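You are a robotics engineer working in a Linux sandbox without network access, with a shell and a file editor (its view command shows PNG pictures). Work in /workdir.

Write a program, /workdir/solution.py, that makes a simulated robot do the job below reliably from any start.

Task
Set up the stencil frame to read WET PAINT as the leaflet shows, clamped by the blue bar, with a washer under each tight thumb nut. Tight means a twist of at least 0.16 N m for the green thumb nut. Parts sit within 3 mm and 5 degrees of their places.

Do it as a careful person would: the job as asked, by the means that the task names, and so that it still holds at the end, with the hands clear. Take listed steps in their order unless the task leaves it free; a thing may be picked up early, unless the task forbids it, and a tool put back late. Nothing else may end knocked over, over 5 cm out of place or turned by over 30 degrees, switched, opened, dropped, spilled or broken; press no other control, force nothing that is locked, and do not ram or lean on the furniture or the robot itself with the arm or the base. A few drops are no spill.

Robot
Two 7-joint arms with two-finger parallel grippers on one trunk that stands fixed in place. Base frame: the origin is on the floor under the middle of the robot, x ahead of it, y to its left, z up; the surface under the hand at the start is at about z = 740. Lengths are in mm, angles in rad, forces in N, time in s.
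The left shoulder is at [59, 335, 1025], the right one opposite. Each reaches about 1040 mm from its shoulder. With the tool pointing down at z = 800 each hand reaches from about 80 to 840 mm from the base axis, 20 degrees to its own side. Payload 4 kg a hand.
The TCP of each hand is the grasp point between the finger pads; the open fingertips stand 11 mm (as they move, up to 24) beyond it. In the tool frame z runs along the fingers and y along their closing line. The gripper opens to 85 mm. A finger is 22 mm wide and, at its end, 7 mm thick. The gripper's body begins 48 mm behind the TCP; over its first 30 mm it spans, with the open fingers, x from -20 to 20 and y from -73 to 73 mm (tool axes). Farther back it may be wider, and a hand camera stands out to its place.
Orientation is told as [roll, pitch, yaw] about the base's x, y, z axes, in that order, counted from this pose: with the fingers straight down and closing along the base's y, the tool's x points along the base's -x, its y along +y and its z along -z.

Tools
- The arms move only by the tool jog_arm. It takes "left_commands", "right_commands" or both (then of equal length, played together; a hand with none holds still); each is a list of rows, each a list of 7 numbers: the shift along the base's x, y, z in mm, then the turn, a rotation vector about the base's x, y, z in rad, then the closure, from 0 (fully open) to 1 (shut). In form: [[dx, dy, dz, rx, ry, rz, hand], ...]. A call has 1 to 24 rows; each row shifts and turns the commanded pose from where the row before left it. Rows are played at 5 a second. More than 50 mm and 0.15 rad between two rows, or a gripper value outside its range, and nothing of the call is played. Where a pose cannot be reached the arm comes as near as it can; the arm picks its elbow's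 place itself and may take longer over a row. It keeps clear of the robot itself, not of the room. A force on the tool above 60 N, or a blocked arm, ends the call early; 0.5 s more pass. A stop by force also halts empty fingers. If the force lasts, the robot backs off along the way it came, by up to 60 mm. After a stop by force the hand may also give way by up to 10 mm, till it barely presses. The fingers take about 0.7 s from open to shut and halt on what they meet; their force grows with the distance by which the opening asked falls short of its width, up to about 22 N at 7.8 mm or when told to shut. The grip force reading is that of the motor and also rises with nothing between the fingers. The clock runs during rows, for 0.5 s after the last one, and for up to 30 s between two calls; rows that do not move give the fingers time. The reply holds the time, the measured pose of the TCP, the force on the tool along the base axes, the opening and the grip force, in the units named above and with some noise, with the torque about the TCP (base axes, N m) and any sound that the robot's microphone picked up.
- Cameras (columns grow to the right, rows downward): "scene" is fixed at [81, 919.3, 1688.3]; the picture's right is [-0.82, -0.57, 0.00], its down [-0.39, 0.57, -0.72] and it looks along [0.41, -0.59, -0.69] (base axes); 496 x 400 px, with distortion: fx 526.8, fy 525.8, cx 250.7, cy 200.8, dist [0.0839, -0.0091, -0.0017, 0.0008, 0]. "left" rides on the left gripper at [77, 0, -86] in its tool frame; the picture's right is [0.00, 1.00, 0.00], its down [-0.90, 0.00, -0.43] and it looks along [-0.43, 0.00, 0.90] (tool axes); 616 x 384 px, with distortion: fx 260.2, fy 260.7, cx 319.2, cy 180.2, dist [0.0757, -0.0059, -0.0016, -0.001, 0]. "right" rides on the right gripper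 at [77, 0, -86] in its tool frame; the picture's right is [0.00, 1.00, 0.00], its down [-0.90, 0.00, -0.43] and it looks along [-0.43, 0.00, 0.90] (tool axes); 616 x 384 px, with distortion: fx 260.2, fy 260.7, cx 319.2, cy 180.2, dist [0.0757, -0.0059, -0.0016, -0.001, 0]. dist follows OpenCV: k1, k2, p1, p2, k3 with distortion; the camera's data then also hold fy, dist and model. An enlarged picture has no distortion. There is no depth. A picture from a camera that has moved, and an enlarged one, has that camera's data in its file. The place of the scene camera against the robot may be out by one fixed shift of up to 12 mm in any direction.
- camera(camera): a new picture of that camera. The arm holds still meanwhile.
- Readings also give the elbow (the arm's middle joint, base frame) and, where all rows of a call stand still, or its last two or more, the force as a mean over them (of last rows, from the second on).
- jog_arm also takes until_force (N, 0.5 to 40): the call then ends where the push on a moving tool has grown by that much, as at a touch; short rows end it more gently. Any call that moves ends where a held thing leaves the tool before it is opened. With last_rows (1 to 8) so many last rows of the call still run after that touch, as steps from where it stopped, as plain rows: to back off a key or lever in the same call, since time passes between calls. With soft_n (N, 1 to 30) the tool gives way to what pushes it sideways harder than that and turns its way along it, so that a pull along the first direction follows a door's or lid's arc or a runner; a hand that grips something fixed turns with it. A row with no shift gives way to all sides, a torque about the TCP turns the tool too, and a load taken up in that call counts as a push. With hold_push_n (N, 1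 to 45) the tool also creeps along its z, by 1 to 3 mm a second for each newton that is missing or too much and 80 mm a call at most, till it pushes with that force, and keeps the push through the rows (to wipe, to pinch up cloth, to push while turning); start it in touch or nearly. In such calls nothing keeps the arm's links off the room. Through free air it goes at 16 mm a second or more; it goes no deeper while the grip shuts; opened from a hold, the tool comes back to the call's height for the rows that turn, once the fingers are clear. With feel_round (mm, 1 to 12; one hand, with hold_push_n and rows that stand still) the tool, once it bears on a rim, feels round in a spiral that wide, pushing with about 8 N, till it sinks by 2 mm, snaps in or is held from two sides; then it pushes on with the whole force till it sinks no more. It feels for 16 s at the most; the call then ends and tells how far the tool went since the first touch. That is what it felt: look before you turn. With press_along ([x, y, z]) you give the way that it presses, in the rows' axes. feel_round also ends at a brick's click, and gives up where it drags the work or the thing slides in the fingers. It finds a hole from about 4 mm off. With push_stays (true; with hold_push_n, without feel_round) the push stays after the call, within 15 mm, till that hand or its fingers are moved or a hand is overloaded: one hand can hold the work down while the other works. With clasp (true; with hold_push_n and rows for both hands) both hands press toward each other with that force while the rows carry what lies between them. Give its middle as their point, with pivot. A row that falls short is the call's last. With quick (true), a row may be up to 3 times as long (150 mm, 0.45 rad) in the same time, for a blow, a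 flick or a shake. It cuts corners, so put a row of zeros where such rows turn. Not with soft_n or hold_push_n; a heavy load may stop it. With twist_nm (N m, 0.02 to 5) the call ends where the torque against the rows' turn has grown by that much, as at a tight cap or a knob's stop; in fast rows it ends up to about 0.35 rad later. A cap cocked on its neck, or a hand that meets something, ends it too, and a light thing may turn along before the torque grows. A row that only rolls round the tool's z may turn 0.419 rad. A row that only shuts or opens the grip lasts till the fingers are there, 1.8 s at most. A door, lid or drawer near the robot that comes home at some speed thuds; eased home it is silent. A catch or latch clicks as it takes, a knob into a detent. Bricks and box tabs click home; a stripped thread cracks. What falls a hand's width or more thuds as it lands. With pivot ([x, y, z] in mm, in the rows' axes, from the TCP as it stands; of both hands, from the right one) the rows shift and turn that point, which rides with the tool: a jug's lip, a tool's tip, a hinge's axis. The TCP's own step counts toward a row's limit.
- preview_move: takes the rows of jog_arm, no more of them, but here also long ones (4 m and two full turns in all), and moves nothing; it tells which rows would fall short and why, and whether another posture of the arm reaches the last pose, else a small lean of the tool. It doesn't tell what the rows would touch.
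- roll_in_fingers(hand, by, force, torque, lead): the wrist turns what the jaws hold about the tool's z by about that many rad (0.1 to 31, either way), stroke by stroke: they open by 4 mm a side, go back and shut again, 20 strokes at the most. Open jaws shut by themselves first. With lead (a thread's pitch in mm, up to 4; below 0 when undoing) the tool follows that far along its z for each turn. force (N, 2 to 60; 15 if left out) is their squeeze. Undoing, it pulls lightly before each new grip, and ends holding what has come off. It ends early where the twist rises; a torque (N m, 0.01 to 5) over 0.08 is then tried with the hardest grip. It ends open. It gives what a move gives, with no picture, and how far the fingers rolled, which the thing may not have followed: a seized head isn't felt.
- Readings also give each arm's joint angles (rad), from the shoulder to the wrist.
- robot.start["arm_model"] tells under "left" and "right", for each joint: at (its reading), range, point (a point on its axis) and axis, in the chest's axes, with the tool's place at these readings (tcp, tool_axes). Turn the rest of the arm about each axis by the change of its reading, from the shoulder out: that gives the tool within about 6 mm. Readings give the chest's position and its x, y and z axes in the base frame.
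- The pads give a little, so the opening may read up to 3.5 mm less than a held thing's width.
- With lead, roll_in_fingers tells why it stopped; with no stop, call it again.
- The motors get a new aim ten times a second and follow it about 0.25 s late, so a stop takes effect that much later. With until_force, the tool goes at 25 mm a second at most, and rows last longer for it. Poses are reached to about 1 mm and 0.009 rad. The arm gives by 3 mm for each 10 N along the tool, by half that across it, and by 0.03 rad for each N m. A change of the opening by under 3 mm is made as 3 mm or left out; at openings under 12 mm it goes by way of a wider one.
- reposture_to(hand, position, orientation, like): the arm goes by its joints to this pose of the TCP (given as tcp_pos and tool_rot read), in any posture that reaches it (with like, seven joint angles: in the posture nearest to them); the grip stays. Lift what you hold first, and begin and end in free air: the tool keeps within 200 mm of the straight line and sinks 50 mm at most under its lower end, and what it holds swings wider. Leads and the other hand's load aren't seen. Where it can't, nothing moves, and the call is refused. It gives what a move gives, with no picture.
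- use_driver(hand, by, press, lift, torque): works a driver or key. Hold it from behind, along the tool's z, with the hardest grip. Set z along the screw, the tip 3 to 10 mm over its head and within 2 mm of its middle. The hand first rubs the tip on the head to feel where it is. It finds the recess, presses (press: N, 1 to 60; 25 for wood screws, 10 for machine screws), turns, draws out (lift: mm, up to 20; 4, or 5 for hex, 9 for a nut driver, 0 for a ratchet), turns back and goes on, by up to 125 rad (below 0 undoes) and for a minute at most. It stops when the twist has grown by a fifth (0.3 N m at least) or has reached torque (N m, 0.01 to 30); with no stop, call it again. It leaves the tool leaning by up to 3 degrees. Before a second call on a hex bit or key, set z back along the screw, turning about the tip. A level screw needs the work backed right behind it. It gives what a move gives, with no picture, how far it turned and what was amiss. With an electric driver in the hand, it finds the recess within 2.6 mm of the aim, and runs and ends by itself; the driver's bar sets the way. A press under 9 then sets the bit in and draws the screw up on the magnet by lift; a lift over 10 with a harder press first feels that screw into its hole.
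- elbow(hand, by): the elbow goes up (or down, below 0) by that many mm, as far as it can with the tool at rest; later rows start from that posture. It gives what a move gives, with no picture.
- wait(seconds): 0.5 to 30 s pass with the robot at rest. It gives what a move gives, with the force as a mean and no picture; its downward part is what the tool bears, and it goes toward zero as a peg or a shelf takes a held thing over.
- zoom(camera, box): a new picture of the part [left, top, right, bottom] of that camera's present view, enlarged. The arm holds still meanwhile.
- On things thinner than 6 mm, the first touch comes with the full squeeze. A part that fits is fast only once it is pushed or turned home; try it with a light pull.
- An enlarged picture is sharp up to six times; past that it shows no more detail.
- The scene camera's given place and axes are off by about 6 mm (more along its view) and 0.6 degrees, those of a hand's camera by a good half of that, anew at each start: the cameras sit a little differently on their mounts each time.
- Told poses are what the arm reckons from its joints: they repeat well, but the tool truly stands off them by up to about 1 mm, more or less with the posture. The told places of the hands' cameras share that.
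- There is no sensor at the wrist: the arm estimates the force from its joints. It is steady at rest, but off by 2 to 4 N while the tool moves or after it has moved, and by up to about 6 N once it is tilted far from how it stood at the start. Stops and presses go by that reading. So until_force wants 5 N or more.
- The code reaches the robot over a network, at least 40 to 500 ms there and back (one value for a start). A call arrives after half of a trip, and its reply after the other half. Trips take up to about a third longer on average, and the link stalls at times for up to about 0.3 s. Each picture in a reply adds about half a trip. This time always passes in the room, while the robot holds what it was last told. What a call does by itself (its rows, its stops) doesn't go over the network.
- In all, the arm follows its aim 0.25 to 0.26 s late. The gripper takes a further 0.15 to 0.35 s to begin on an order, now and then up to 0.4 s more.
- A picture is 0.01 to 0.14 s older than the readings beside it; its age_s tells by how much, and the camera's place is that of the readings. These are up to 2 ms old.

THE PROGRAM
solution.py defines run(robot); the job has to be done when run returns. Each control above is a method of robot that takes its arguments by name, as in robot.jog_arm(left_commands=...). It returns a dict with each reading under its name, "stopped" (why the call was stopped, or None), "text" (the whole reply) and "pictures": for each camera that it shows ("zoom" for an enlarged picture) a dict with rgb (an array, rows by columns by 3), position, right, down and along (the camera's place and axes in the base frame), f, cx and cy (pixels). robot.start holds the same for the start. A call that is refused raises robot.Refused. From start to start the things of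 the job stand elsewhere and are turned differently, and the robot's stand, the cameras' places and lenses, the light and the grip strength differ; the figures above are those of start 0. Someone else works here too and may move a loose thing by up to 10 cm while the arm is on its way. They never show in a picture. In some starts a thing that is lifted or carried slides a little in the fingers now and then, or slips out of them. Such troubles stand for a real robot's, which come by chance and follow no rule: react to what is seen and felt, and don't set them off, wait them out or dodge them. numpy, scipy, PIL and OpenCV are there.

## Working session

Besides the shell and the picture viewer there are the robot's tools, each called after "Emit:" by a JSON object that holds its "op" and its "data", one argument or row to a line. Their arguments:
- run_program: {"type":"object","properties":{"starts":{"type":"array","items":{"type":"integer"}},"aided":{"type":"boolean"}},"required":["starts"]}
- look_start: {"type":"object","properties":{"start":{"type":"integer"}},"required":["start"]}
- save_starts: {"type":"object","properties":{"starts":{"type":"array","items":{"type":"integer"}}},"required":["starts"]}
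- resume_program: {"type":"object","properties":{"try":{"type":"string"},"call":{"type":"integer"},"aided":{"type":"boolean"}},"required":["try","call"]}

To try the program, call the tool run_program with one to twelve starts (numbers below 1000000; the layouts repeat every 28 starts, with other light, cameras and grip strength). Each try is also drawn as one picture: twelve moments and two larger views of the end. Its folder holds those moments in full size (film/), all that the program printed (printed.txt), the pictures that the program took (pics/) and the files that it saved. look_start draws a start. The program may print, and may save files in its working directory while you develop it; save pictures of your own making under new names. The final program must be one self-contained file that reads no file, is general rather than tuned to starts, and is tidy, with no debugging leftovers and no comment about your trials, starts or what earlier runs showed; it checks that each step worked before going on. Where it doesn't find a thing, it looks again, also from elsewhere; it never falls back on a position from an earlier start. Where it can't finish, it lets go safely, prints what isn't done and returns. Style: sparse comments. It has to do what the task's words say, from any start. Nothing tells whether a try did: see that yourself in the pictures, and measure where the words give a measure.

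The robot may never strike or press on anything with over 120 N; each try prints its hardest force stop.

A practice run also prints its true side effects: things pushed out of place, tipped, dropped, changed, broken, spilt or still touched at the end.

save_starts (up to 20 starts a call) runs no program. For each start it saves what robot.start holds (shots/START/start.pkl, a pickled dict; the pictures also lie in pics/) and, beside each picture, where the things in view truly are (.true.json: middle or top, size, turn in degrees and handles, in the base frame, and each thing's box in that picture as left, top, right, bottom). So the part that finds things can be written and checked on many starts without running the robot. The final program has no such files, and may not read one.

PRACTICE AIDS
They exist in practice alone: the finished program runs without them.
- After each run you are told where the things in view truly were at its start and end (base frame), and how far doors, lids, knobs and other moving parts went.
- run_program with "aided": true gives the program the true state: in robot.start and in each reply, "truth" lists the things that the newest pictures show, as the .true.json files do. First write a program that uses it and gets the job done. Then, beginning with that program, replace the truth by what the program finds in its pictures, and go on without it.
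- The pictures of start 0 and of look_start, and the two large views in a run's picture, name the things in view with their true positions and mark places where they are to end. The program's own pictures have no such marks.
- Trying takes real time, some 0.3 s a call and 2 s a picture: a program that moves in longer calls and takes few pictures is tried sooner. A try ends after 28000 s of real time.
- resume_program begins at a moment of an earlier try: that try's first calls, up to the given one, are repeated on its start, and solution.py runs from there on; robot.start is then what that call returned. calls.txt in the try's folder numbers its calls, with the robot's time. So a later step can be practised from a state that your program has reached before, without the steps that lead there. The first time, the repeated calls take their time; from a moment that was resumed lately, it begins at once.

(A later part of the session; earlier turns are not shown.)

View /tmp/c.jpg

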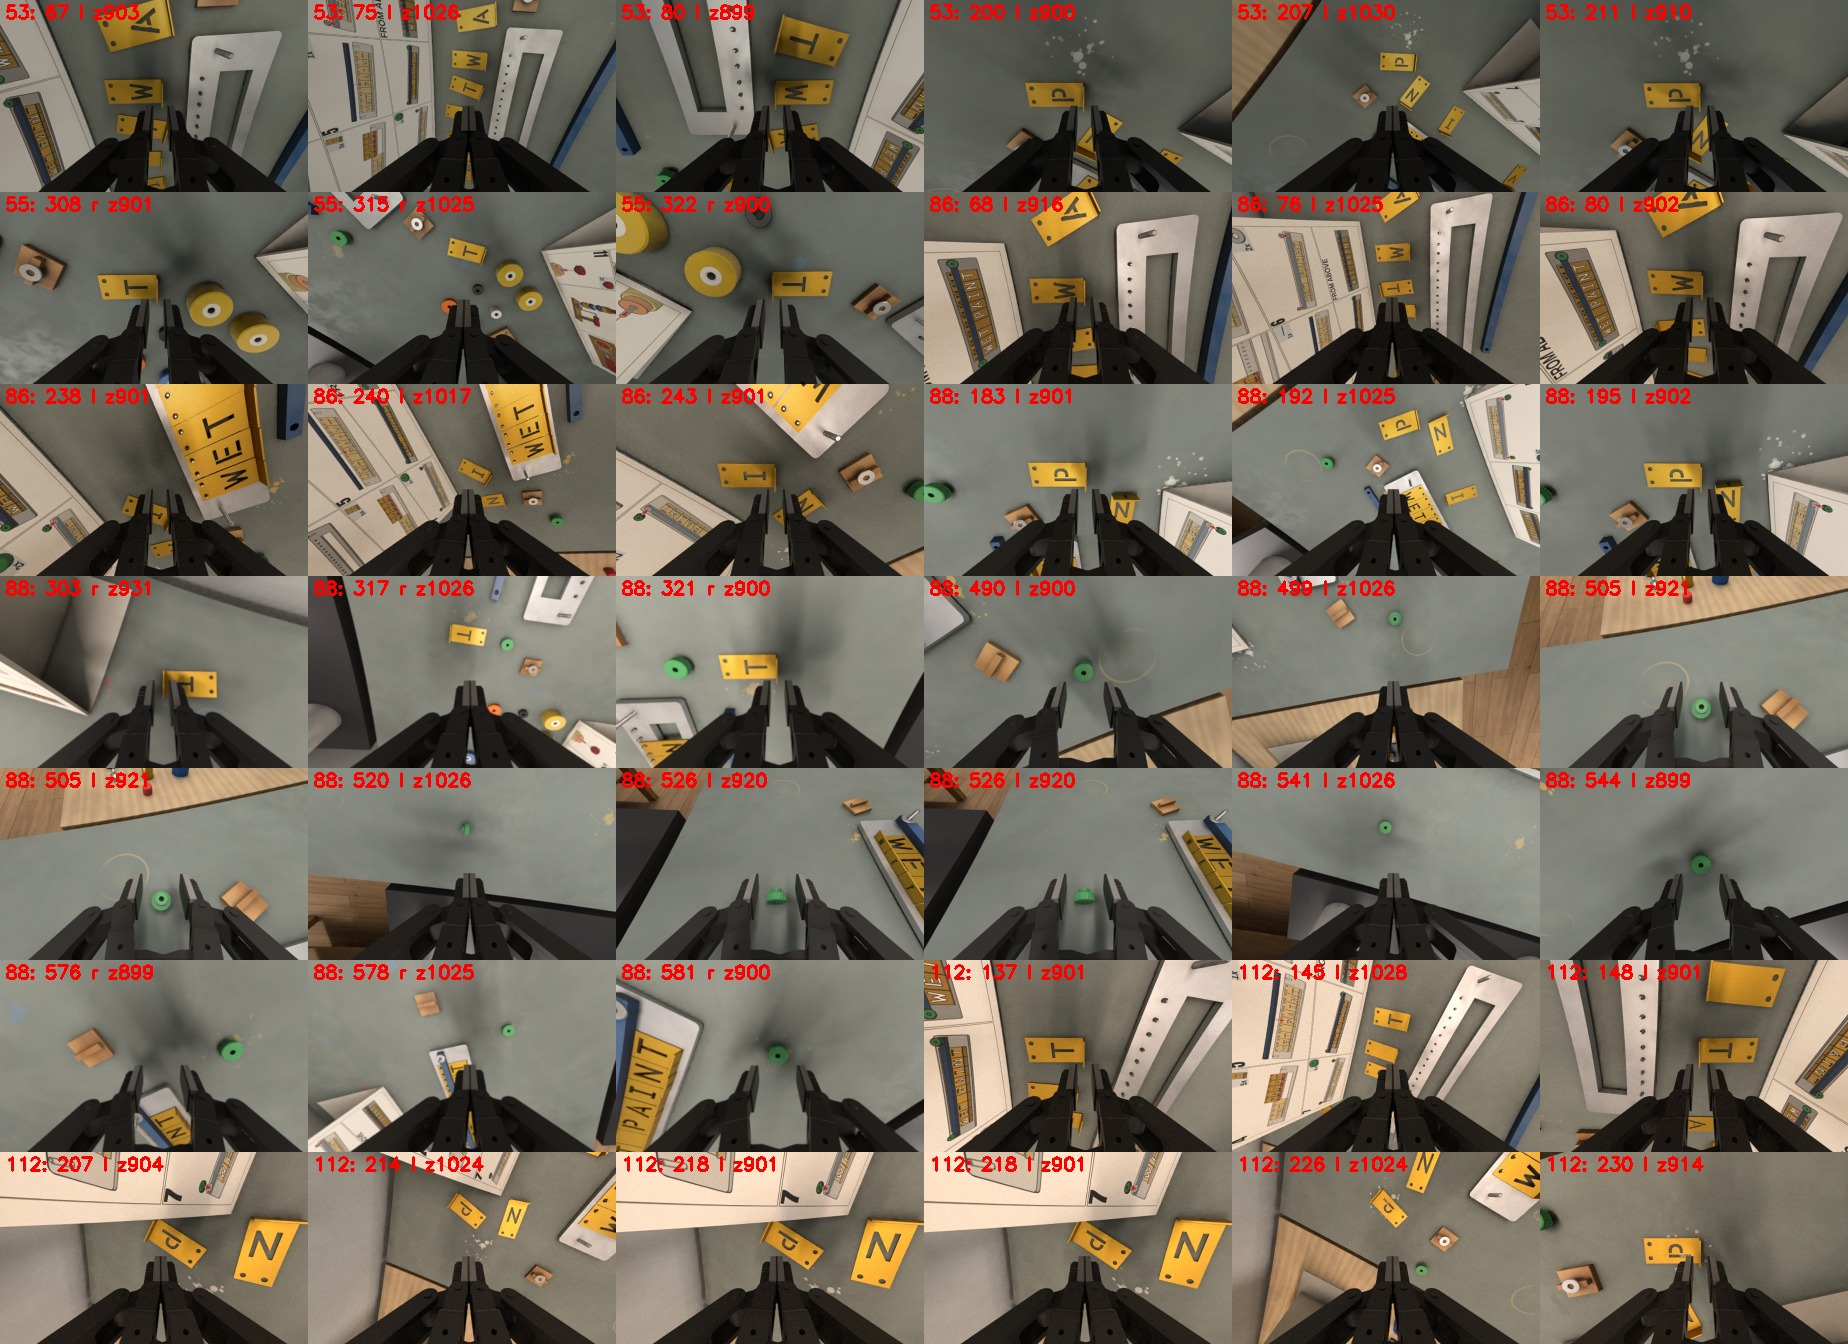

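View /tmp/b.jpg

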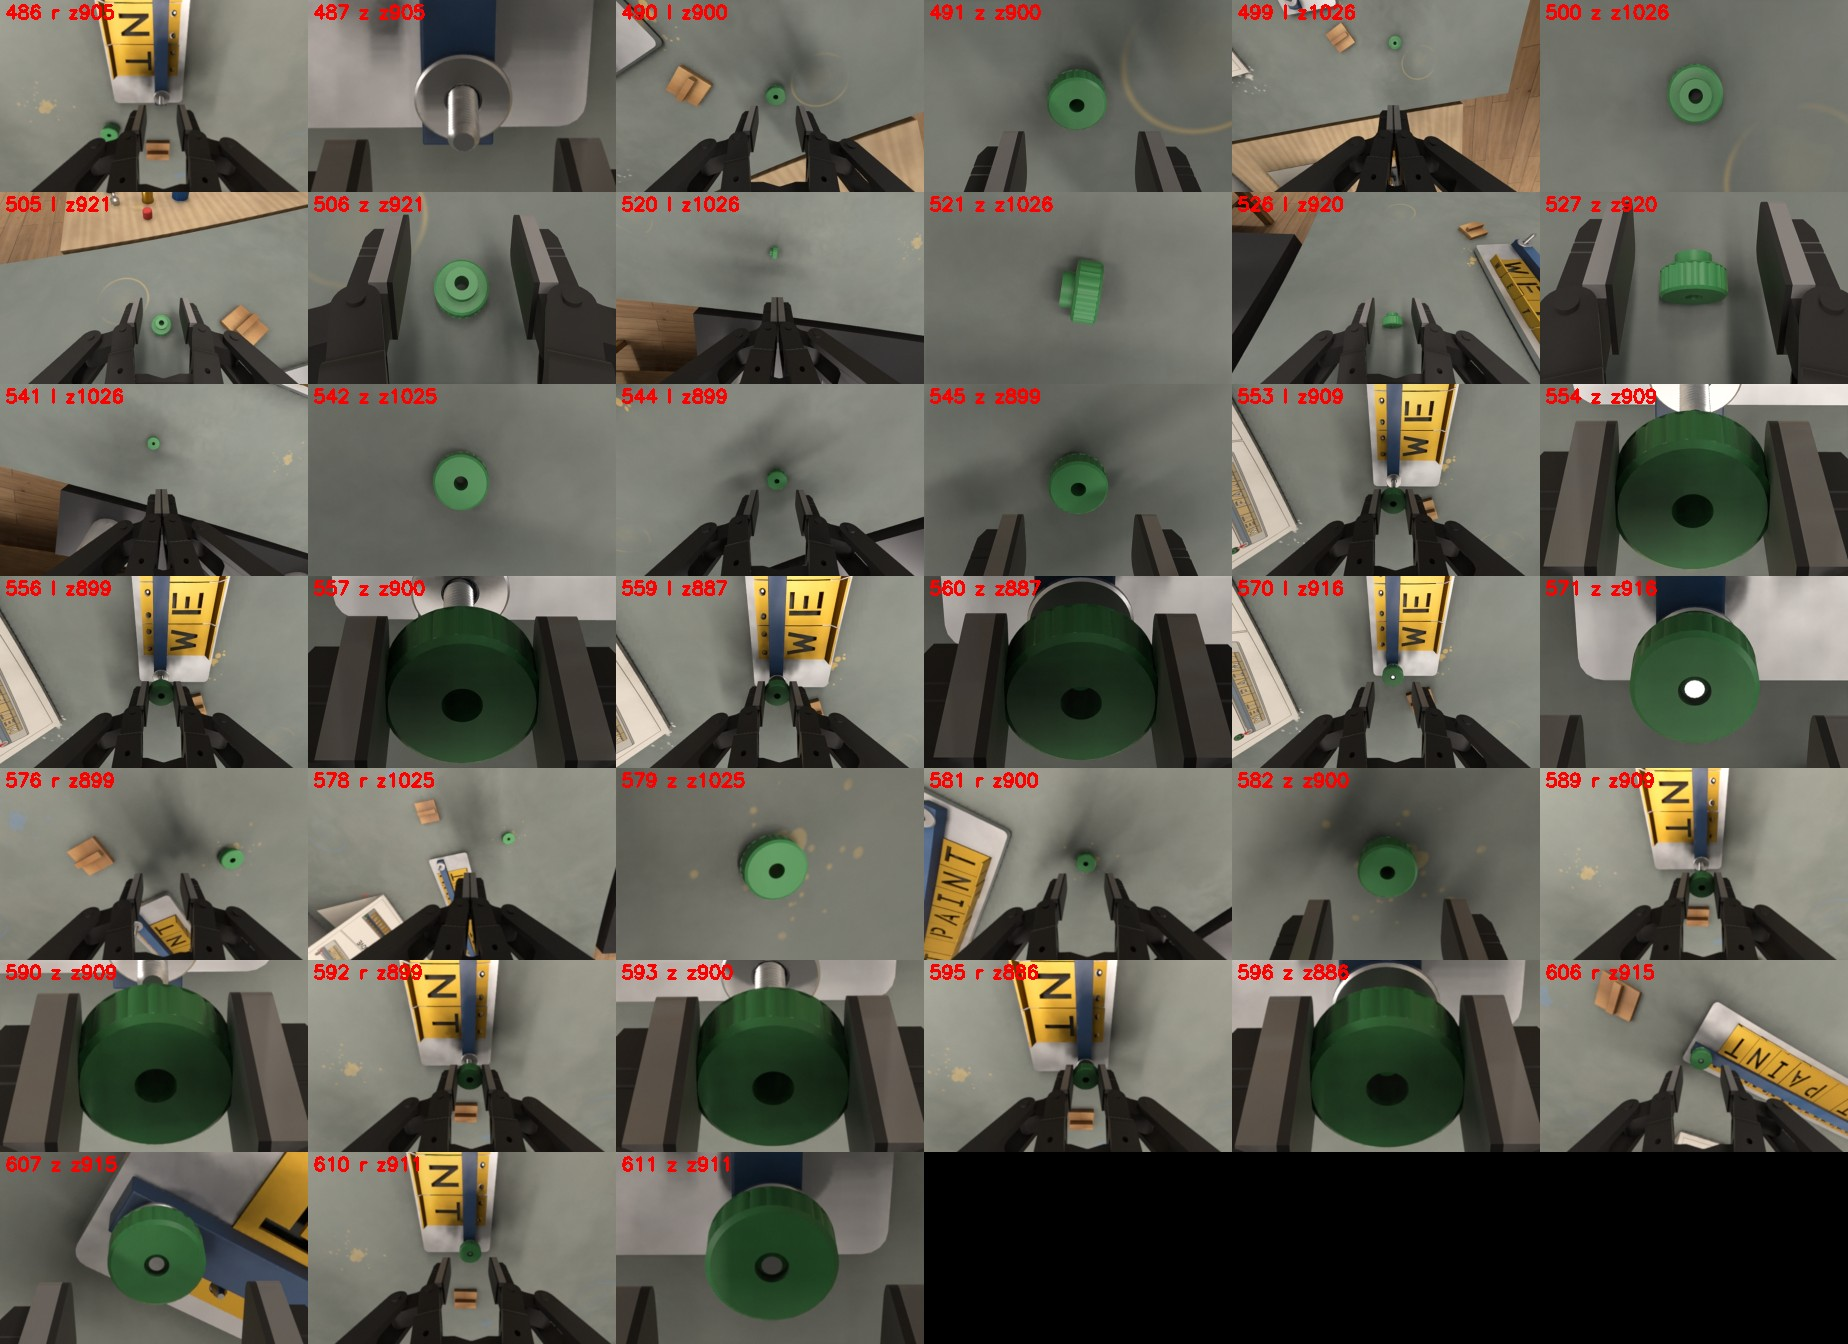

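Emit:
{"op": "run_program", "data": {
  "starts": [90,91,92,93,94,95,96,97,98,99,100,113]
}}

```text
start 90: the program ran to its end; ended at 1239 s after 566 calls; force stops 0; side effects: none; picture: runs/073_start90/film.png
truly, at the start (base frame, mm): stencil frame middle [554.0, 76.0, 761.0], turned -90.0 degrees; letter stencil middle [661.0, -106.0, 748.0], turned -96.0 degrees; letter stencil middle [693.0, 169.0, 748.0], turned -94.0 degrees; letter stencil middle [816.0, -266.0, 748.0], turned -15.0 degrees; blank stencil middle [680.0, 48.0, 748.0], turned -92.0 degrees; letter stencil middle [700.0, 368.0, 748.0], turned -93.0 degrees; letter stencil middle [687.0, -222.0, 748.0], turned -100.0 degrees; letter stencil middle [705.0, 111.0, 748.0], turned -88.0 degrees; letter stencil middle [684.0, 265.0, 748.0], turned -124.0 degrees; letter stencil middle [664.0, -34.0, 748.0], turned -71.0 degrees; blue clamp bar middle [381.0, -56.0, 746.0], turned 80.0 degrees; steel washer middle [550.0, 369.0, 757.0], turned 108.0 degrees; steel washer middle [599.0, -207.0, 757.0], turned 70.0 degrees; green thumb nut middle [353.0, 261.0, 748.0], turned 178.0 degrees; green thumb nut middle [507.0, -184.0, 748.0], turned 141.0 degrees; orange end disc middle [520.0, -390.0, 745.0], turned 90.0 degrees
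truly, at the end (base frame, mm): stencil frame middle [554.0, 76.0, 761.0], turned -90.0 degrees; letter stencil middle [554.0, 225.0, 759.0], turned -90.0 degrees; letter stencil middle [554.0, 188.0, 759.0], turned -90.0 degrees; letter stencil middle [555.0, -71.0, 759.0], turned -90.0 degrees; blank stencil middle [554.0, 114.0, 759.0], turned -90.0 degrees; letter stencil middle [555.0, 77.0, 759.0], turned -90.0 degrees; letter stencil middle [554.0, 40.0, 759.0], turned -90.0 degrees; letter stencil middle [555.0, 3.0, 759.0], turned -91.0 degrees; letter stencil middle [555.0, -34.0, 759.0], turned -90.0 degrees; letter stencil middle [554.0, 151.0, 759.0], turned -90.0 degrees; blue clamp bar middle [573.0, 77.0, 759.0], turned 90.0 degrees; steel washer middle [572.0, 266.0, 766.0], turned 1.0 degrees; green thumb nut middle [571.0, 267.0, 775.0], turned 127.0 degrees; green thumb nut middle [573.0, -113.0, 775.0], turned -117.0 degrees; orange end disc middle [520.0, -390.0, 745.0], turned 90.0 degrees; short black spacer middle [605.0, -390.0, 745.0], turned 90.0 degrees

start 91: the program ran to its end; ended at 1062 s after 772 calls; force stops 0; side effects: none; picture: runs/073_start91/film.png
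truly, at the start (base frame, mm): stencil frame middle [568.0, 108.0, 761.0], turned -91.0 degrees; letter stencil middle [680.0, -29.0, 748.0], turned -94.0 degrees; letter stencil middle [684.0, 251.0, 748.0], turned -97.0 degrees; letter stencil middle [676.0, -215.0, 748.0], turned 167.0 degrees; blank stencil middle [693.0, 113.0, 748.0], turned -76.0 degrees; letter stencil middle [689.0, 400.0, 748.0], turned 96.0 degrees; letter stencil middle [701.0, -104.0, 748.0], turned -89.0 degrees; letter stencil middle [674.0, 191.0, 748.0], turned -86.0 degrees; letter stencil middle [697.0, 326.0, 748.0], turned -83.0 degrees; letter stencil middle [690.0, 31.0, 748.0], turned -90.0 degrees; blue clamp bar middle [447.0, 147.0, 746.0], turned -95.0 degrees; steel washer middle [590.0, 409.0, 757.0], turned 71.0 degrees; steel washer middle [608.0, -171.0, 757.0], turned 116.0 degrees; green thumb nut middle [526.0, 424.0, 748.0], turned 109.0 degrees; green thumb nut middle [451.0, -194.0, 748.0], turned -36.0 degrees; washer rest middle [608.0, -171.0, 748.0], turned -64.0 degrees
truly, at the end (base frame, mm): stencil frame middle [568.0, 108.0, 761.0], turned -91.0 degrees; letter stencil middle [571.0, 256.0, 759.0], turned -91.0 degrees; letter stencil middle [570.0, 219.0, 759.0], turned -92.0 degrees; letter stencil middle [676.0, -215.0, 748.0], turned 167.0 degrees; blank stencil middle [570.0, 145.0, 759.0], turned -92.0 degrees; letter stencil middle [568.0, 108.0, 759.0], turned -92.0 degrees; letter stencil middle [577.0, 42.0, 760.0], turned -92.0 degrees; letter stencil middle [674.0, 191.0, 748.0], turned -86.0 degrees; letter stencil middle [697.0, 326.0, 748.0], turned -83.0 degrees; letter stencil middle [570.0, 182.0, 759.0], turned -91.0 degrees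; blue clamp bar middle [447.0, 147.0, 746.0], turned -95.0 degrees; steel washer middle [590.0, 409.0, 757.0], turned 71.0 degrees; steel washer middle [608.0, -171.0, 757.0], turned 116.0 degrees; green thumb nut middle [451.0, -194.0, 748.0], turned -36.0 degrees; washer rest middle [608.0, -171.0, 748.0], turned -64.0 degrees; orange end disc middle [520.0, -340.0, 745.0], turned 90.0 degrees
Stopped: the fingers came down on something beside the A stencil. Not done: placing the A stencil, placing the I stencil, placing the N stencil, placing the T stencil, placing the bar, placing the washer, placing the washer, placing the nut, placing the nut, tightening the nuts.

start 92: the program ran to its end; ended at 1105 s after 539 calls; force stops 0; side effects: none; picture: runs/073_start92/film.png
truly, at the start (base frame, mm): stencil frame middle [615.0, 202.0, 761.0], turned -90.0 degrees; letter stencil middle [739.0, 58.0, 748.0], turned -90.0 degrees; letter stencil middle [733.0, 361.0, 748.0], turned -85.0 degrees; letter stencil middle [737.0, -69.0, 748.0], turned -111.0 degrees; blank stencil middle [720.0, 195.0, 748.0], turned -88.0 degrees; letter stencil middle [714.0, 528.0, 748.0], turned 21.0 degrees; letter stencil middle [735.0, 3.0, 748.0], turned -89.0 degrees; letter stencil middle [734.0, 249.0, 748.0], turned -90.0 degrees; letter stencil middle [734.0, 435.0, 748.0], turned -108.0 degrees; letter stencil middle [734.0, 118.0, 748.0], turned -83.0 degrees; blue clamp bar middle [541.0, 235.0, 746.0], turned -90.0 degrees; steel washer middle [597.0, 454.0, 757.0], turned 99.0 degrees; steel washer middle [637.0, -90.0, 757.0], turned 86.0 degrees; green thumb nut middle [519.0, 518.0, 748.0], turned 142.0 degrees; green thumb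 nut middle [467.0, 46.0, 748.0], turned -67.0 degrees; washer rest middle [597.0, 454.0, 748.0], turned -81.0 degrees
truly, at the end (base frame, mm): stencil frame middle [615.0, 203.0, 761.0], turned -91.0 degrees; letter stencil middle [616.0, 351.0, 759.0], turned -91.0 degrees; letter stencil middle [616.0, 314.0, 759.0], turned -91.0 degrees; letter stencil middle [613.0, 55.0, 759.0], turned -91.0 degrees; blank stencil middle [615.0, 240.0, 759.0], turned -91.0 degrees; letter stencil middle [615.0, 202.0, 759.0], turned -91.0 degrees; letter stencil middle [615.0, 166.0, 759.0], turned -91.0 degrees; letter stencil middle [614.0, 129.0, 759.0], turned -91.0 degrees; letter stencil middle [614.0, 92.0, 759.0], turned -91.0 degrees; letter stencil middle [615.0, 277.0, 759.0], turned -91.0 degrees; blue clamp bar middle [633.0, 203.0, 759.0], turned 89.0 degrees; steel washer middle [635.0, 392.0, 766.0], turned -1.0 degrees; green thumb nut middle [635.0, 393.0, 775.0], turned -90.0 degrees; green thumb nut middle [630.0, 13.0, 775.0], turned 37.0 degrees; washer rest middle [597.0, 454.0, 748.0], turned -81.0 degrees; orange end disc middle [570.0, -240.0, 745.0], turned 90.0 degrees

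start 93: the program ran to its end; ended at 1197 s after 524 calls; force stops 0; side effects: none; picture: runs/073_start93/film.png
truly, at the start (base frame, mm): stencil frame middle [609.0, 67.0, 761.0], turned -92.0 degrees; letter stencil middle [751.0, -80.0, 748.0], turned -86.0 degrees; letter stencil middle [737.0, 205.0, 748.0], turned 95.0 degrees; letter stencil middle [731.0, -278.0, 748.0], turned 130.0 degrees; blank stencil middle [741.0, 66.0, 748.0], turned -87.0 degrees; letter stencil middle [719.0, 366.0, 748.0], turned -92.0 degrees; letter stencil middle [734.0, -184.0, 748.0], turned -78.0 degrees; letter stencil middle [753.0, 131.0, 748.0], turned -94.0 degrees; letter stencil middle [775.0, 286.0, 748.0], turned -90.0 degrees; letter stencil middle [730.0, 10.0, 748.0], turned -91.0 degrees; blue clamp bar middle [460.0, -50.0, 746.0], turned -97.0 degrees; steel washer middle [616.0, 338.0, 757.0], turned 83.0 degrees; steel washer middle [610.0, -237.0, 757.0], turned 107.0 degrees; green thumb nut middle [378.0, 273.0, 748.0], turned -67.0 degrees; green thumb nut middle [544.0, -257.0, 748.0], turned -120.0 degrees; orange end disc middle [570.0, -390.0, 745.0], turned 90.0 degrees
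truly, at the end (base frame, mm): stencil frame middle [609.0, 67.0, 761.0], turned -92.0 degrees; letter stencil middle [615.0, 215.0, 759.0], turned -93.0 degrees; letter stencil middle [613.0, 178.0, 759.0], turned -93.0 degrees; letter stencil middle [603.0, -81.0, 759.0], turned -93.0 degrees; blank stencil middle [611.0, 103.0, 759.0], turned -93.0 degrees; letter stencil middle [610.0, 67.0, 759.0], turned -93.0 degrees; letter stencil middle [608.0, 30.0, 759.0], turned -92.0 degrees; letter stencil middle [606.0, -7.0, 759.0], turned -93.0 degrees; letter stencil middle [604.0, -44.0, 759.0], turned -93.0 degrees; letter stencil middle [612.0, 141.0, 759.0], turned -92.0 degrees; blue clamp bar middle [628.0, 66.0, 759.0], turned -92.0 degrees; steel washer middle [636.0, 255.0, 766.0], turned -2.0 degrees; green thumb nut middle [635.0, 256.0, 775.0], turned -11.0 degrees; green thumb nut middle [619.0, -124.0, 775.0], turned 113.0 degrees; orange end disc middle [570.0, -390.0, 745.0], turned 90.0 degrees; washer rest middle [616.0, 338.0, 748.0], turned -97.0 degrees

start 94: the program ran to its end; ended at 1193 s after 496 calls; force stops 0; side effects: none; picture: runs/073_start94/film.png
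truly, at the start (base frame, mm): stencil frame middle [564.0, 161.0, 761.0], turned -90.0 degrees; letter stencil middle [684.0, 26.0, 748.0], turned -95.0 degrees; letter stencil middle [680.0, 297.0, 748.0], turned -86.0 degrees; letter stencil middle [804.0, -196.0, 748.0], turned 130.0 degrees; blank stencil middle [693.0, 157.0, 748.0], turned -92.0 degrees; letter stencil middle [691.0, 474.0, 748.0], turned -58.0 degrees; letter stencil middle [669.0, -94.0, 748.0], turned -116.0 degrees; letter stencil middle [678.0, 225.0, 748.0], turned -105.0 degrees; letter stencil middle [715.0, 361.0, 748.0], turned -80.0 degrees; letter stencil middle [676.0, 99.0, 748.0], turned -87.0 degrees; blue clamp bar middle [456.0, 106.0, 746.0], turned -93.0 degrees; steel washer middle [585.0, 477.0, 757.0], turned 92.0 degrees; steel washer middle [563.0, -116.0, 757.0], turned 101.0 degrees; green thumb nut middle [436.0, 380.0, 748.0], turned 80.0 degrees; green thumb nut middle [572.0, -192.0, 748.0], turned 124.0 degrees; washer rest middle [563.0, -116.0, 748.0], turned -79.0 degrees
truly, at the end (base frame, mm): stencil frame middle [563.0, 162.0, 761.0], turned -90.0 degrees; letter stencil middle [562.0, 310.0, 759.0], turned -90.0 degrees; letter stencil middle [563.0, 273.0, 759.0], turned -90.0 degrees; letter stencil middle [563.0, 14.0, 759.0], turned -91.0 degrees; blank stencil middle [563.0, 199.0, 759.0], turned -90.0 degrees; letter stencil middle [563.0, 161.0, 759.0], turned -90.0 degrees; letter stencil middle [563.0, 125.0, 759.0], turned -90.0 degrees; letter stencil middle [563.0, 87.0, 759.0], turned -90.0 degrees; letter stencil middle [563.0, 51.0, 759.0], turned -90.0 degrees; letter stencil middle [563.0, 236.0, 759.0], turned -90.0 degrees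; blue clamp bar middle [581.0, 161.0, 759.0], turned 90.0 degrees; steel washer middle [581.0, 351.0, 766.0], turned 0.0 degrees; green thumb nut middle [581.0, 352.0, 775.0], turned 4.0 degrees; green thumb nut middle [581.0, -28.0, 775.0], turned 173.0 degrees; washer rest middle [563.0, -116.0, 748.0], turned -79.0 degrees; orange end disc middle [520.0, -290.0, 745.0], turned 90.0 degrees

start 95: the program ran to its end; ended at 1166 s after 532 calls; force stops 0; side effects: none; picture: runs/073_start95/film.png
truly, at the start (base frame, mm): stencil frame middle [603.0, 173.0, 761.0], turned -86.0 degrees; letter stencil middle [735.0, 13.0, 748.0], turned -84.0 degrees; letter stencil middle [718.0, 308.0, 748.0], turned -84.0 degrees; letter stencil middle [768.0, -179.0, 748.0], turned 108.0 degrees; blank stencil middle [735.0, 156.0, 748.0], turned -83.0 degrees; letter stencil middle [601.0, 508.0, 748.0], turned -117.0 degrees; letter stencil middle [726.0, -101.0, 748.0], turned -109.0 degrees; letter stencil middle [751.0, 217.0, 748.0], turned -88.0 degrees; letter stencil middle [750.0, 378.0, 748.0], turned -103.0 degrees; letter stencil middle [722.0, 91.0, 748.0], turned -84.0 degrees; blue clamp bar middle [436.0, 183.0, 746.0], turned -85.0 degrees; steel washer middle [690.0, 446.0, 757.0], turned 102.0 degrees; steel washer middle [557.0, -101.0, 757.0], turned 109.0 degrees; green thumb nut middle [470.0, 437.0, 748.0], turned -117.0 degrees; green thumb nut middle [473.0, -161.0, 748.0], turned 130.0 degrees; washer rest middle [557.0, -101.0, 748.0], turned -71.0 degrees
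truly, at the end (base frame, mm): stencil frame middle [603.0, 173.0, 761.0], turned -86.0 degrees; letter stencil middle [594.0, 321.0, 759.0], turned -87.0 degrees; letter stencil middle [597.0, 284.0, 759.0], turned -87.0 degrees; letter stencil middle [612.0, 25.0, 759.0], turned -87.0 degrees; blank stencil middle [601.0, 211.0, 759.0], turned -87.0 degrees; letter stencil middle [604.0, 174.0, 759.0], turned -87.0 degrees; letter stencil middle [606.0, 136.0, 759.0], turned -87.0 degrees; letter stencil middle [608.0, 100.0, 759.0], turned -87.0 degrees; letter stencil middle [610.0, 63.0, 759.0], turned -87.0 degrees; letter stencil middle [599.0, 248.0, 759.0], turned -86.0 degrees; blue clamp bar middle [622.0, 174.0, 759.0], turned 94.0 degrees; steel washer middle [610.0, 364.0, 766.0], turned 3.0 degrees; green thumb nut middle [609.0, 364.0, 775.0], turned 11.0 degrees; green thumb nut middle [633.0, -15.0, 775.0], turned 68.0 degrees; washer rest middle [557.0, -101.0, 748.0], turned -71.0 degrees; washer rest middle [690.0, 446.0, 748.0], turned -78.0 degrees

start 96: the program ran to its end; ended at 1147 s after 556 calls; force stops 0; side effects: none; picture: runs/073_start96/film.png
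truly, at the start (base frame, mm): stencil frame middle [566.0, 172.0, 761.0], turned -91.0 degrees; letter stencil middle [695.0, 17.0, 748.0], turned -99.0 degrees; letter stencil middle [677.0, 301.0, 748.0], turned -94.0 degrees; letter stencil middle [663.0, -193.0, 748.0], turned -112.0 degrees; blank stencil middle [688.0, 171.0, 748.0], turned -93.0 degrees; letter stencil middle [810.0, 484.0, 748.0], turned -117.0 degrees; letter stencil middle [671.0, -65.0, 748.0], turned -98.0 degrees; letter stencil middle [691.0, 233.0, 748.0], turned -90.0 degrees; letter stencil middle [701.0, 432.0, 748.0], turned -62.0 degrees; letter stencil middle [692.0, 108.0, 748.0], turned 81.0 degrees; blue clamp bar middle [419.0, 183.0, 746.0], turned 101.0 degrees; steel washer middle [583.0, 421.0, 757.0], turned 88.0 degrees; steel washer middle [578.0, -146.0, 757.0], turned 116.0 degrees; green thumb nut middle [403.0, 437.0, 748.0], turned -175.0 degrees; green thumb nut middle [473.0, -86.0, 748.0], turned -17.0 degrees; washer rest middle [583.0, 421.0, 748.0], turned -92.0 degrees
truly, at the end (base frame, mm): stencil frame middle [566.0, 172.0, 761.0], turned -91.0 degrees; letter stencil middle [567.0, 321.0, 759.0], turned -91.0 degrees; letter stencil middle [567.0, 284.0, 759.0], turned -91.0 degrees; letter stencil middle [564.0, 25.0, 759.0], turned -92.0 degrees; blank stencil middle [566.0, 210.0, 759.0], turned -92.0 degrees; letter stencil middle [566.0, 173.0, 759.0], turned -91.0 degrees; letter stencil middle [565.0, 136.0, 759.0], turned -91.0 degrees; letter stencil middle [565.0, 99.0, 759.0], turned -91.0 degrees; letter stencil middle [564.0, 61.0, 759.0], turned -91.0 degrees; letter stencil middle [567.0, 247.0, 759.0], turned -91.0 degrees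; blue clamp bar middle [584.0, 173.0, 759.0], turned -91.0 degrees; steel washer middle [587.0, 362.0, 766.0], turned -1.0 degrees; green thumb nut middle [586.0, 362.0, 775.0], turned -125.0 degrees; green thumb nut middle [581.0, -18.0, 775.0], turned -57.0 degrees; washer rest middle [583.0, 421.0, 748.0], turned -92.0 degrees; washer rest middle [578.0, -146.0, 748.0], turned -64.0 degrees

start 97: the program ran to its end; ended at 1327 s after 523 calls; force stops 0; side effects: none; picture: runs/073_start97/film.png
truly, at the start (base frame, mm): stencil frame middle [573.0, 84.0, 761.0], turned 90.0 degrees; letter stencil middle [684.0, -74.0, 748.0], turned -96.0 degrees; letter stencil middle [689.0, 208.0, 748.0], turned -84.0 degrees; letter stencil middle [626.0, -296.0, 748.0], turned -105.0 degrees; blank stencil middle [674.0, 64.0, 748.0], turned -87.0 degrees; letter stencil middle [689.0, 386.0, 748.0], turned 87.0 degrees; letter stencil middle [670.0, -167.0, 748.0], turned -96.0 degrees; letter stencil middle [682.0, 122.0, 748.0], turned -90.0 degrees; letter stencil middle [680.0, 291.0, 748.0], turned -89.0 degrees; letter stencil middle [675.0, -9.0, 748.0], turned -87.0 degrees; blue clamp bar middle [357.0, -6.0, 746.0], turned -53.0 degrees; steel washer middle [583.0, 346.0, 757.0], turned 100.0 degrees; steel washer middle [620.0, -231.0, 757.0], turned 93.0 degrees; green thumb nut middle [475.0, 254.0, 748.0], turned -25.0 degrees; green thumb nut middle [507.0, -236.0, 748.0], turned 121.0 degrees; orange end disc middle [520.0, -390.0, 745.0], turned 90.0 degrees
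truly, at the end (base frame, mm): stencil frame middle [572.0, 84.0, 761.0], turned 90.0 degrees; letter stencil middle [573.0, -64.0, 759.0], turned 90.0 degrees; letter stencil middle [572.0, -27.0, 759.0], turned 90.0 degrees; letter stencil middle [572.0, 232.0, 759.0], turned 90.0 degrees; blank stencil middle [572.0, 47.0, 759.0], turned 90.0 degrees; letter stencil middle [572.0, 84.0, 759.0], turned 90.0 degrees; letter stencil middle [572.0, 121.0, 759.0], turned 90.0 degrees; letter stencil middle [573.0, 158.0, 759.0], turned 89.0 degrees; letter stencil middle [572.0, 195.0, 759.0], turned 89.0 degrees; letter stencil middle [572.0, 10.0, 759.0], turned 90.0 degrees; blue clamp bar middle [554.0, 83.0, 759.0], turned 90.0 degrees; steel washer middle [553.0, 274.0, 766.0], turned 0.0 degrees; steel washer middle [554.0, -106.0, 766.0], turned 179.0 degrees; green thumb nut middle [554.0, 274.0, 775.0], turned 7.0 degrees; green thumb nut middle [554.0, -106.0, 775.0], turned -105.0 degrees; orange end disc middle [520.0, -390.0, 745.0], turned 90.0 degrees

start 98: the program ran to its end; ended at 1107 s after 529 calls; force stops 0; side effects: none; picture: runs/073_start98/film.png
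truly, at the start (base frame, mm): stencil frame middle [552.0, 171.0, 761.0], turned -89.0 degrees; letter stencil middle [670.0, 18.0, 748.0], turned -81.0 degrees; letter stencil middle [685.0, 314.0, 748.0], turned -77.0 degrees; letter stencil middle [672.0, -156.0, 748.0], turned 5.0 degrees; blank stencil middle [675.0, 158.0, 748.0], turned -75.0 degrees; letter stencil middle [658.0, 545.0, 748.0], turned 114.0 degrees; letter stencil middle [684.0, -52.0, 748.0], turned -100.0 degrees; letter stencil middle [676.0, 237.0, 748.0], turned -92.0 degrees; letter stencil middle [673.0, 395.0, 748.0], turned -91.0 degrees; letter stencil middle [662.0, 95.0, 748.0], turned -89.0 degrees; blue clamp bar middle [444.0, 265.0, 746.0], turned -90.0 degrees; steel washer middle [564.0, 446.0, 757.0], turned 63.0 degrees; steel washer middle [582.0, -123.0, 757.0], turned 102.0 degrees; green thumb nut middle [554.0, 517.0, 748.0], turned 120.0 degrees; green thumb nut middle [440.0, -8.0, 748.0], turned -173.0 degrees; washer rest middle [582.0, -123.0, 748.0], turned -78.0 degrees
truly, at the end (base frame, mm): stencil frame middle [551.0, 172.0, 761.0], turned -89.0 degrees; letter stencil middle [547.0, 319.0, 759.0], turned -89.0 degrees; letter stencil middle [548.0, 282.0, 759.0], turned -88.0 degrees; letter stencil middle [554.0, 24.0, 759.0], turned -89.0 degrees; blank stencil middle [549.0, 209.0, 759.0], turned -89.0 degrees; letter stencil middle [550.0, 171.0, 759.0], turned -89.0 degrees; letter stencil middle [551.0, 134.0, 759.0], turned -89.0 degrees; letter stencil middle [552.0, 98.0, 759.0], turned -89.0 degrees; letter stencil middle [553.0, 61.0, 759.0], turned -89.0 degrees; letter stencil middle [549.0, 245.0, 759.0], turned -89.0 degrees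; blue clamp bar middle [569.0, 173.0, 759.0], turned 91.0 degrees; steel washer middle [565.0, 362.0, 766.0], turned 1.0 degrees; green thumb nut middle [564.0, 362.0, 775.0], turned 76.0 degrees; green thumb nut middle [573.0, -18.0, 775.0], turned 142.0 degrees; washer rest middle [582.0, -123.0, 748.0], turned -78.0 degrees; washer rest middle [564.0, 446.0, 748.0], turned -117.0 degrees

start 99: the program ran to its end; ended at 1179 s after 515 calls; force stops 0; side effects: none; picture: runs/073_start99/film.png
truly, at the start (base frame, mm): stencil frame middle [601.0, 176.0, 761.0], turned -91.0 degrees; letter stencil middle [733.0, 30.0, 748.0], turned -82.0 degrees; letter stencil middle [723.0, 299.0, 748.0], turned -91.0 degrees; letter stencil middle [737.0, -168.0, 748.0], turned -115.0 degrees; blank stencil middle [752.0, 158.0, 748.0], turned -104.0 degrees; letter stencil middle [859.0, 488.0, 748.0], turned 54.0 degrees; letter stencil middle [736.0, -56.0, 748.0], turned 136.0 degrees; letter stencil middle [730.0, 242.0, 748.0], turned -86.0 degrees; letter stencil middle [749.0, 390.0, 748.0], turned -62.0 degrees; letter stencil middle [729.0, 91.0, 748.0], turned -85.0 degrees; blue clamp bar middle [499.0, 161.0, 746.0], turned -82.0 degrees; steel washer middle [630.0, 439.0, 757.0], turned 64.0 degrees; steel washer middle [595.0, -77.0, 757.0], turned 103.0 degrees; green thumb nut middle [497.0, 433.0, 748.0], turned 105.0 degrees; green thumb nut middle [620.0, -156.0, 748.0], turned 140.0 degrees; orange end disc middle [570.0, -290.0, 745.0], turned 90.0 degrees
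truly, at the end (base frame, mm): stencil frame middle [601.0, 176.0, 761.0], turned -91.0 degrees; letter stencil middle [603.0, 325.0, 759.0], turned -91.0 degrees; letter stencil middle [602.0, 287.0, 759.0], turned -91.0 degrees; letter stencil middle [598.0, 28.0, 759.0], turned -91.0 degrees; blank stencil middle [601.0, 214.0, 759.0], turned -91.0 degrees; letter stencil middle [601.0, 176.0, 759.0], turned -91.0 degrees; letter stencil middle [600.0, 140.0, 759.0], turned -91.0 degrees; letter stencil middle [600.0, 103.0, 759.0], turned -91.0 degrees; letter stencil middle [599.0, 65.0, 759.0], turned -91.0 degrees; letter stencil middle [601.0, 250.0, 759.0], turned -91.0 degrees; blue clamp bar middle [620.0, 176.0, 759.0], turned 89.0 degrees; steel washer middle [621.0, 366.0, 766.0], turned 179.0 degrees; steel washer middle [616.0, -14.0, 766.0], turned 179.0 degrees; green thumb nut middle [621.0, 366.0, 775.0], turned 56.0 degrees; green thumb nut middle [616.0, -14.0, 775.0], turned -119.0 degrees; orange end disc middle [570.0, -290.0, 745.0], turned 90.0 degrees

start 100: the program ran to its end; ended at 1184 s after 507 calls; force stops 0; side effects: none; picture: runs/073_start100/film.png
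truly, at the start (base frame, mm): stencil frame middle [610.0, 151.0, 761.0], turned -90.0 degrees; letter stencil middle [738.0, 22.0, 748.0], turned -101.0 degrees; letter stencil middle [721.0, 293.0, 748.0], turned -82.0 degrees; letter stencil middle [752.0, -143.0, 748.0], turned 44.0 degrees; blank stencil middle [718.0, 155.0, 748.0], turned -86.0 degrees; letter stencil middle [596.0, 497.0, 748.0], turned 80.0 degrees; letter stencil middle [743.0, -49.0, 748.0], turned -100.0 degrees; letter stencil middle [730.0, 235.0, 748.0], turned -89.0 degrees; letter stencil middle [718.0, 400.0, 748.0], turned -64.0 degrees; letter stencil middle [748.0, 82.0, 748.0], turned -87.0 degrees; blue clamp bar middle [501.0, 152.0, 746.0], turned -98.0 degrees; steel washer middle [640.0, 428.0, 757.0], turned 90.0 degrees; steel washer middle [629.0, -121.0, 757.0], turned 75.0 degrees; green thumb nut middle [530.0, 394.0, 748.0], turned 51.0 degrees; green thumb nut middle [562.0, -125.0, 748.0], turned 114.0 degrees; washer rest middle [640.0, 428.0, 748.0], turned -90.0 degrees
truly, at the end (base frame, mm): stencil frame middle [610.0, 151.0, 761.0], turned -90.0 degrees; letter stencil middle [609.0, 299.0, 759.0], turned -90.0 degrees; letter stencil middle [608.0, 262.0, 759.0], turned -90.0 degrees; letter stencil middle [610.0, 3.0, 759.0], turned -90.0 degrees; blank stencil middle [609.0, 188.0, 759.0], turned -90.0 degrees; letter stencil middle [610.0, 151.0, 759.0], turned -90.0 degrees; letter stencil middle [610.0, 114.0, 759.0], turned -90.0 degrees; letter stencil middle [610.0, 77.0, 759.0], turned -90.0 degrees; letter stencil middle [611.0, 40.0, 759.0], turned -90.0 degrees; letter stencil middle [609.0, 226.0, 759.0], turned -90.0 degrees; blue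 clamp bar middle [628.0, 152.0, 759.0], turned 90.0 degrees; steel washer middle [627.0, 341.0, 766.0], turned 0.0 degrees; green thumb nut middle [627.0, 341.0, 775.0], turned 176.0 degrees; green thumb nut middle [628.0, -39.0, 775.0], turned 171.0 degrees; washer rest middle [640.0, 428.0, 748.0], turned -90.0 degrees; orange end disc middle [570.0, -290.0, 745.0], turned 90.0 degrees

start 113: the program ran to its end; ended at 1131 s after 519 calls; force stops 0; side effects: none; picture: runs/073_start113/film.png
truly, at the start (base frame, mm): stencil frame middle [576.0, 231.0, 761.0], turned -89.0 degrees; letter stencil middle [696.0, 80.0, 748.0], turned -94.0 degrees; letter stencil middle [681.0, 337.0, 748.0], turned -91.0 degrees; letter stencil middle [770.0, -81.0, 748.0], turned 55.0 degrees; blank stencil middle [697.0, 195.0, 748.0], turned -92.0 degrees; letter stencil middle [761.0, 502.0, 748.0], turned 53.0 degrees; letter stencil middle [689.0, 15.0, 748.0], turned -101.0 degrees; letter stencil middle [689.0, 256.0, 748.0], turned -84.0 degrees; letter stencil middle [686.0, 396.0, 748.0], turned -85.0 degrees; letter stencil middle [693.0, 138.0, 748.0], turned -89.0 degrees; blue clamp bar middle [397.0, 197.0, 746.0], turned -82.0 degrees; steel washer middle [653.0, 508.0, 757.0], turned 59.0 degrees; steel washer middle [632.0, -83.0, 757.0], turned 86.0 degrees; green thumb nut middle [594.0, 572.0, 748.0], turned -135.0 degrees; green thumb nut middle [507.0, -52.0, 748.0], turned 99.0 degrees; washer rest middle [653.0, 508.0, 748.0], turned -121.0 degrees
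truly, at the end (base frame, mm): stencil frame middle [576.0, 231.0, 761.0], turned -89.0 degrees; letter stencil middle [574.0, 379.0, 759.0], turned -89.0 degrees; letter stencil middle [575.0, 343.0, 759.0], turned -90.0 degrees; letter stencil middle [578.0, 83.0, 759.0], turned -89.0 degrees; blank stencil middle [576.0, 269.0, 759.0], turned -90.0 degrees; letter stencil middle [576.0, 231.0, 759.0], turned -90.0 degrees; letter stencil middle [577.0, 195.0, 759.0], turned -89.0 degrees; letter stencil middle [577.0, 158.0, 759.0], turned -89.0 degrees; letter stencil middle [578.0, 120.0, 759.0], turned -89.0 degrees; letter stencil middle [575.0, 305.0, 759.0], turned -89.0 degrees; blue clamp bar middle [595.0, 231.0, 759.0], turned 91.0 degrees; steel washer middle [592.0, 421.0, 766.0], turned -180.0 degrees; green thumb nut middle [591.0, 421.0, 775.0], turned 169.0 degrees; green thumb nut middle [597.0, 41.0, 775.0], turned -143.0 degrees; washer rest middle [653.0, 508.0, 748.0], turned -121.0 degrees; stencil leaflet middle [851.0, 214.0, 873.0], turned -91.0 degrees
```

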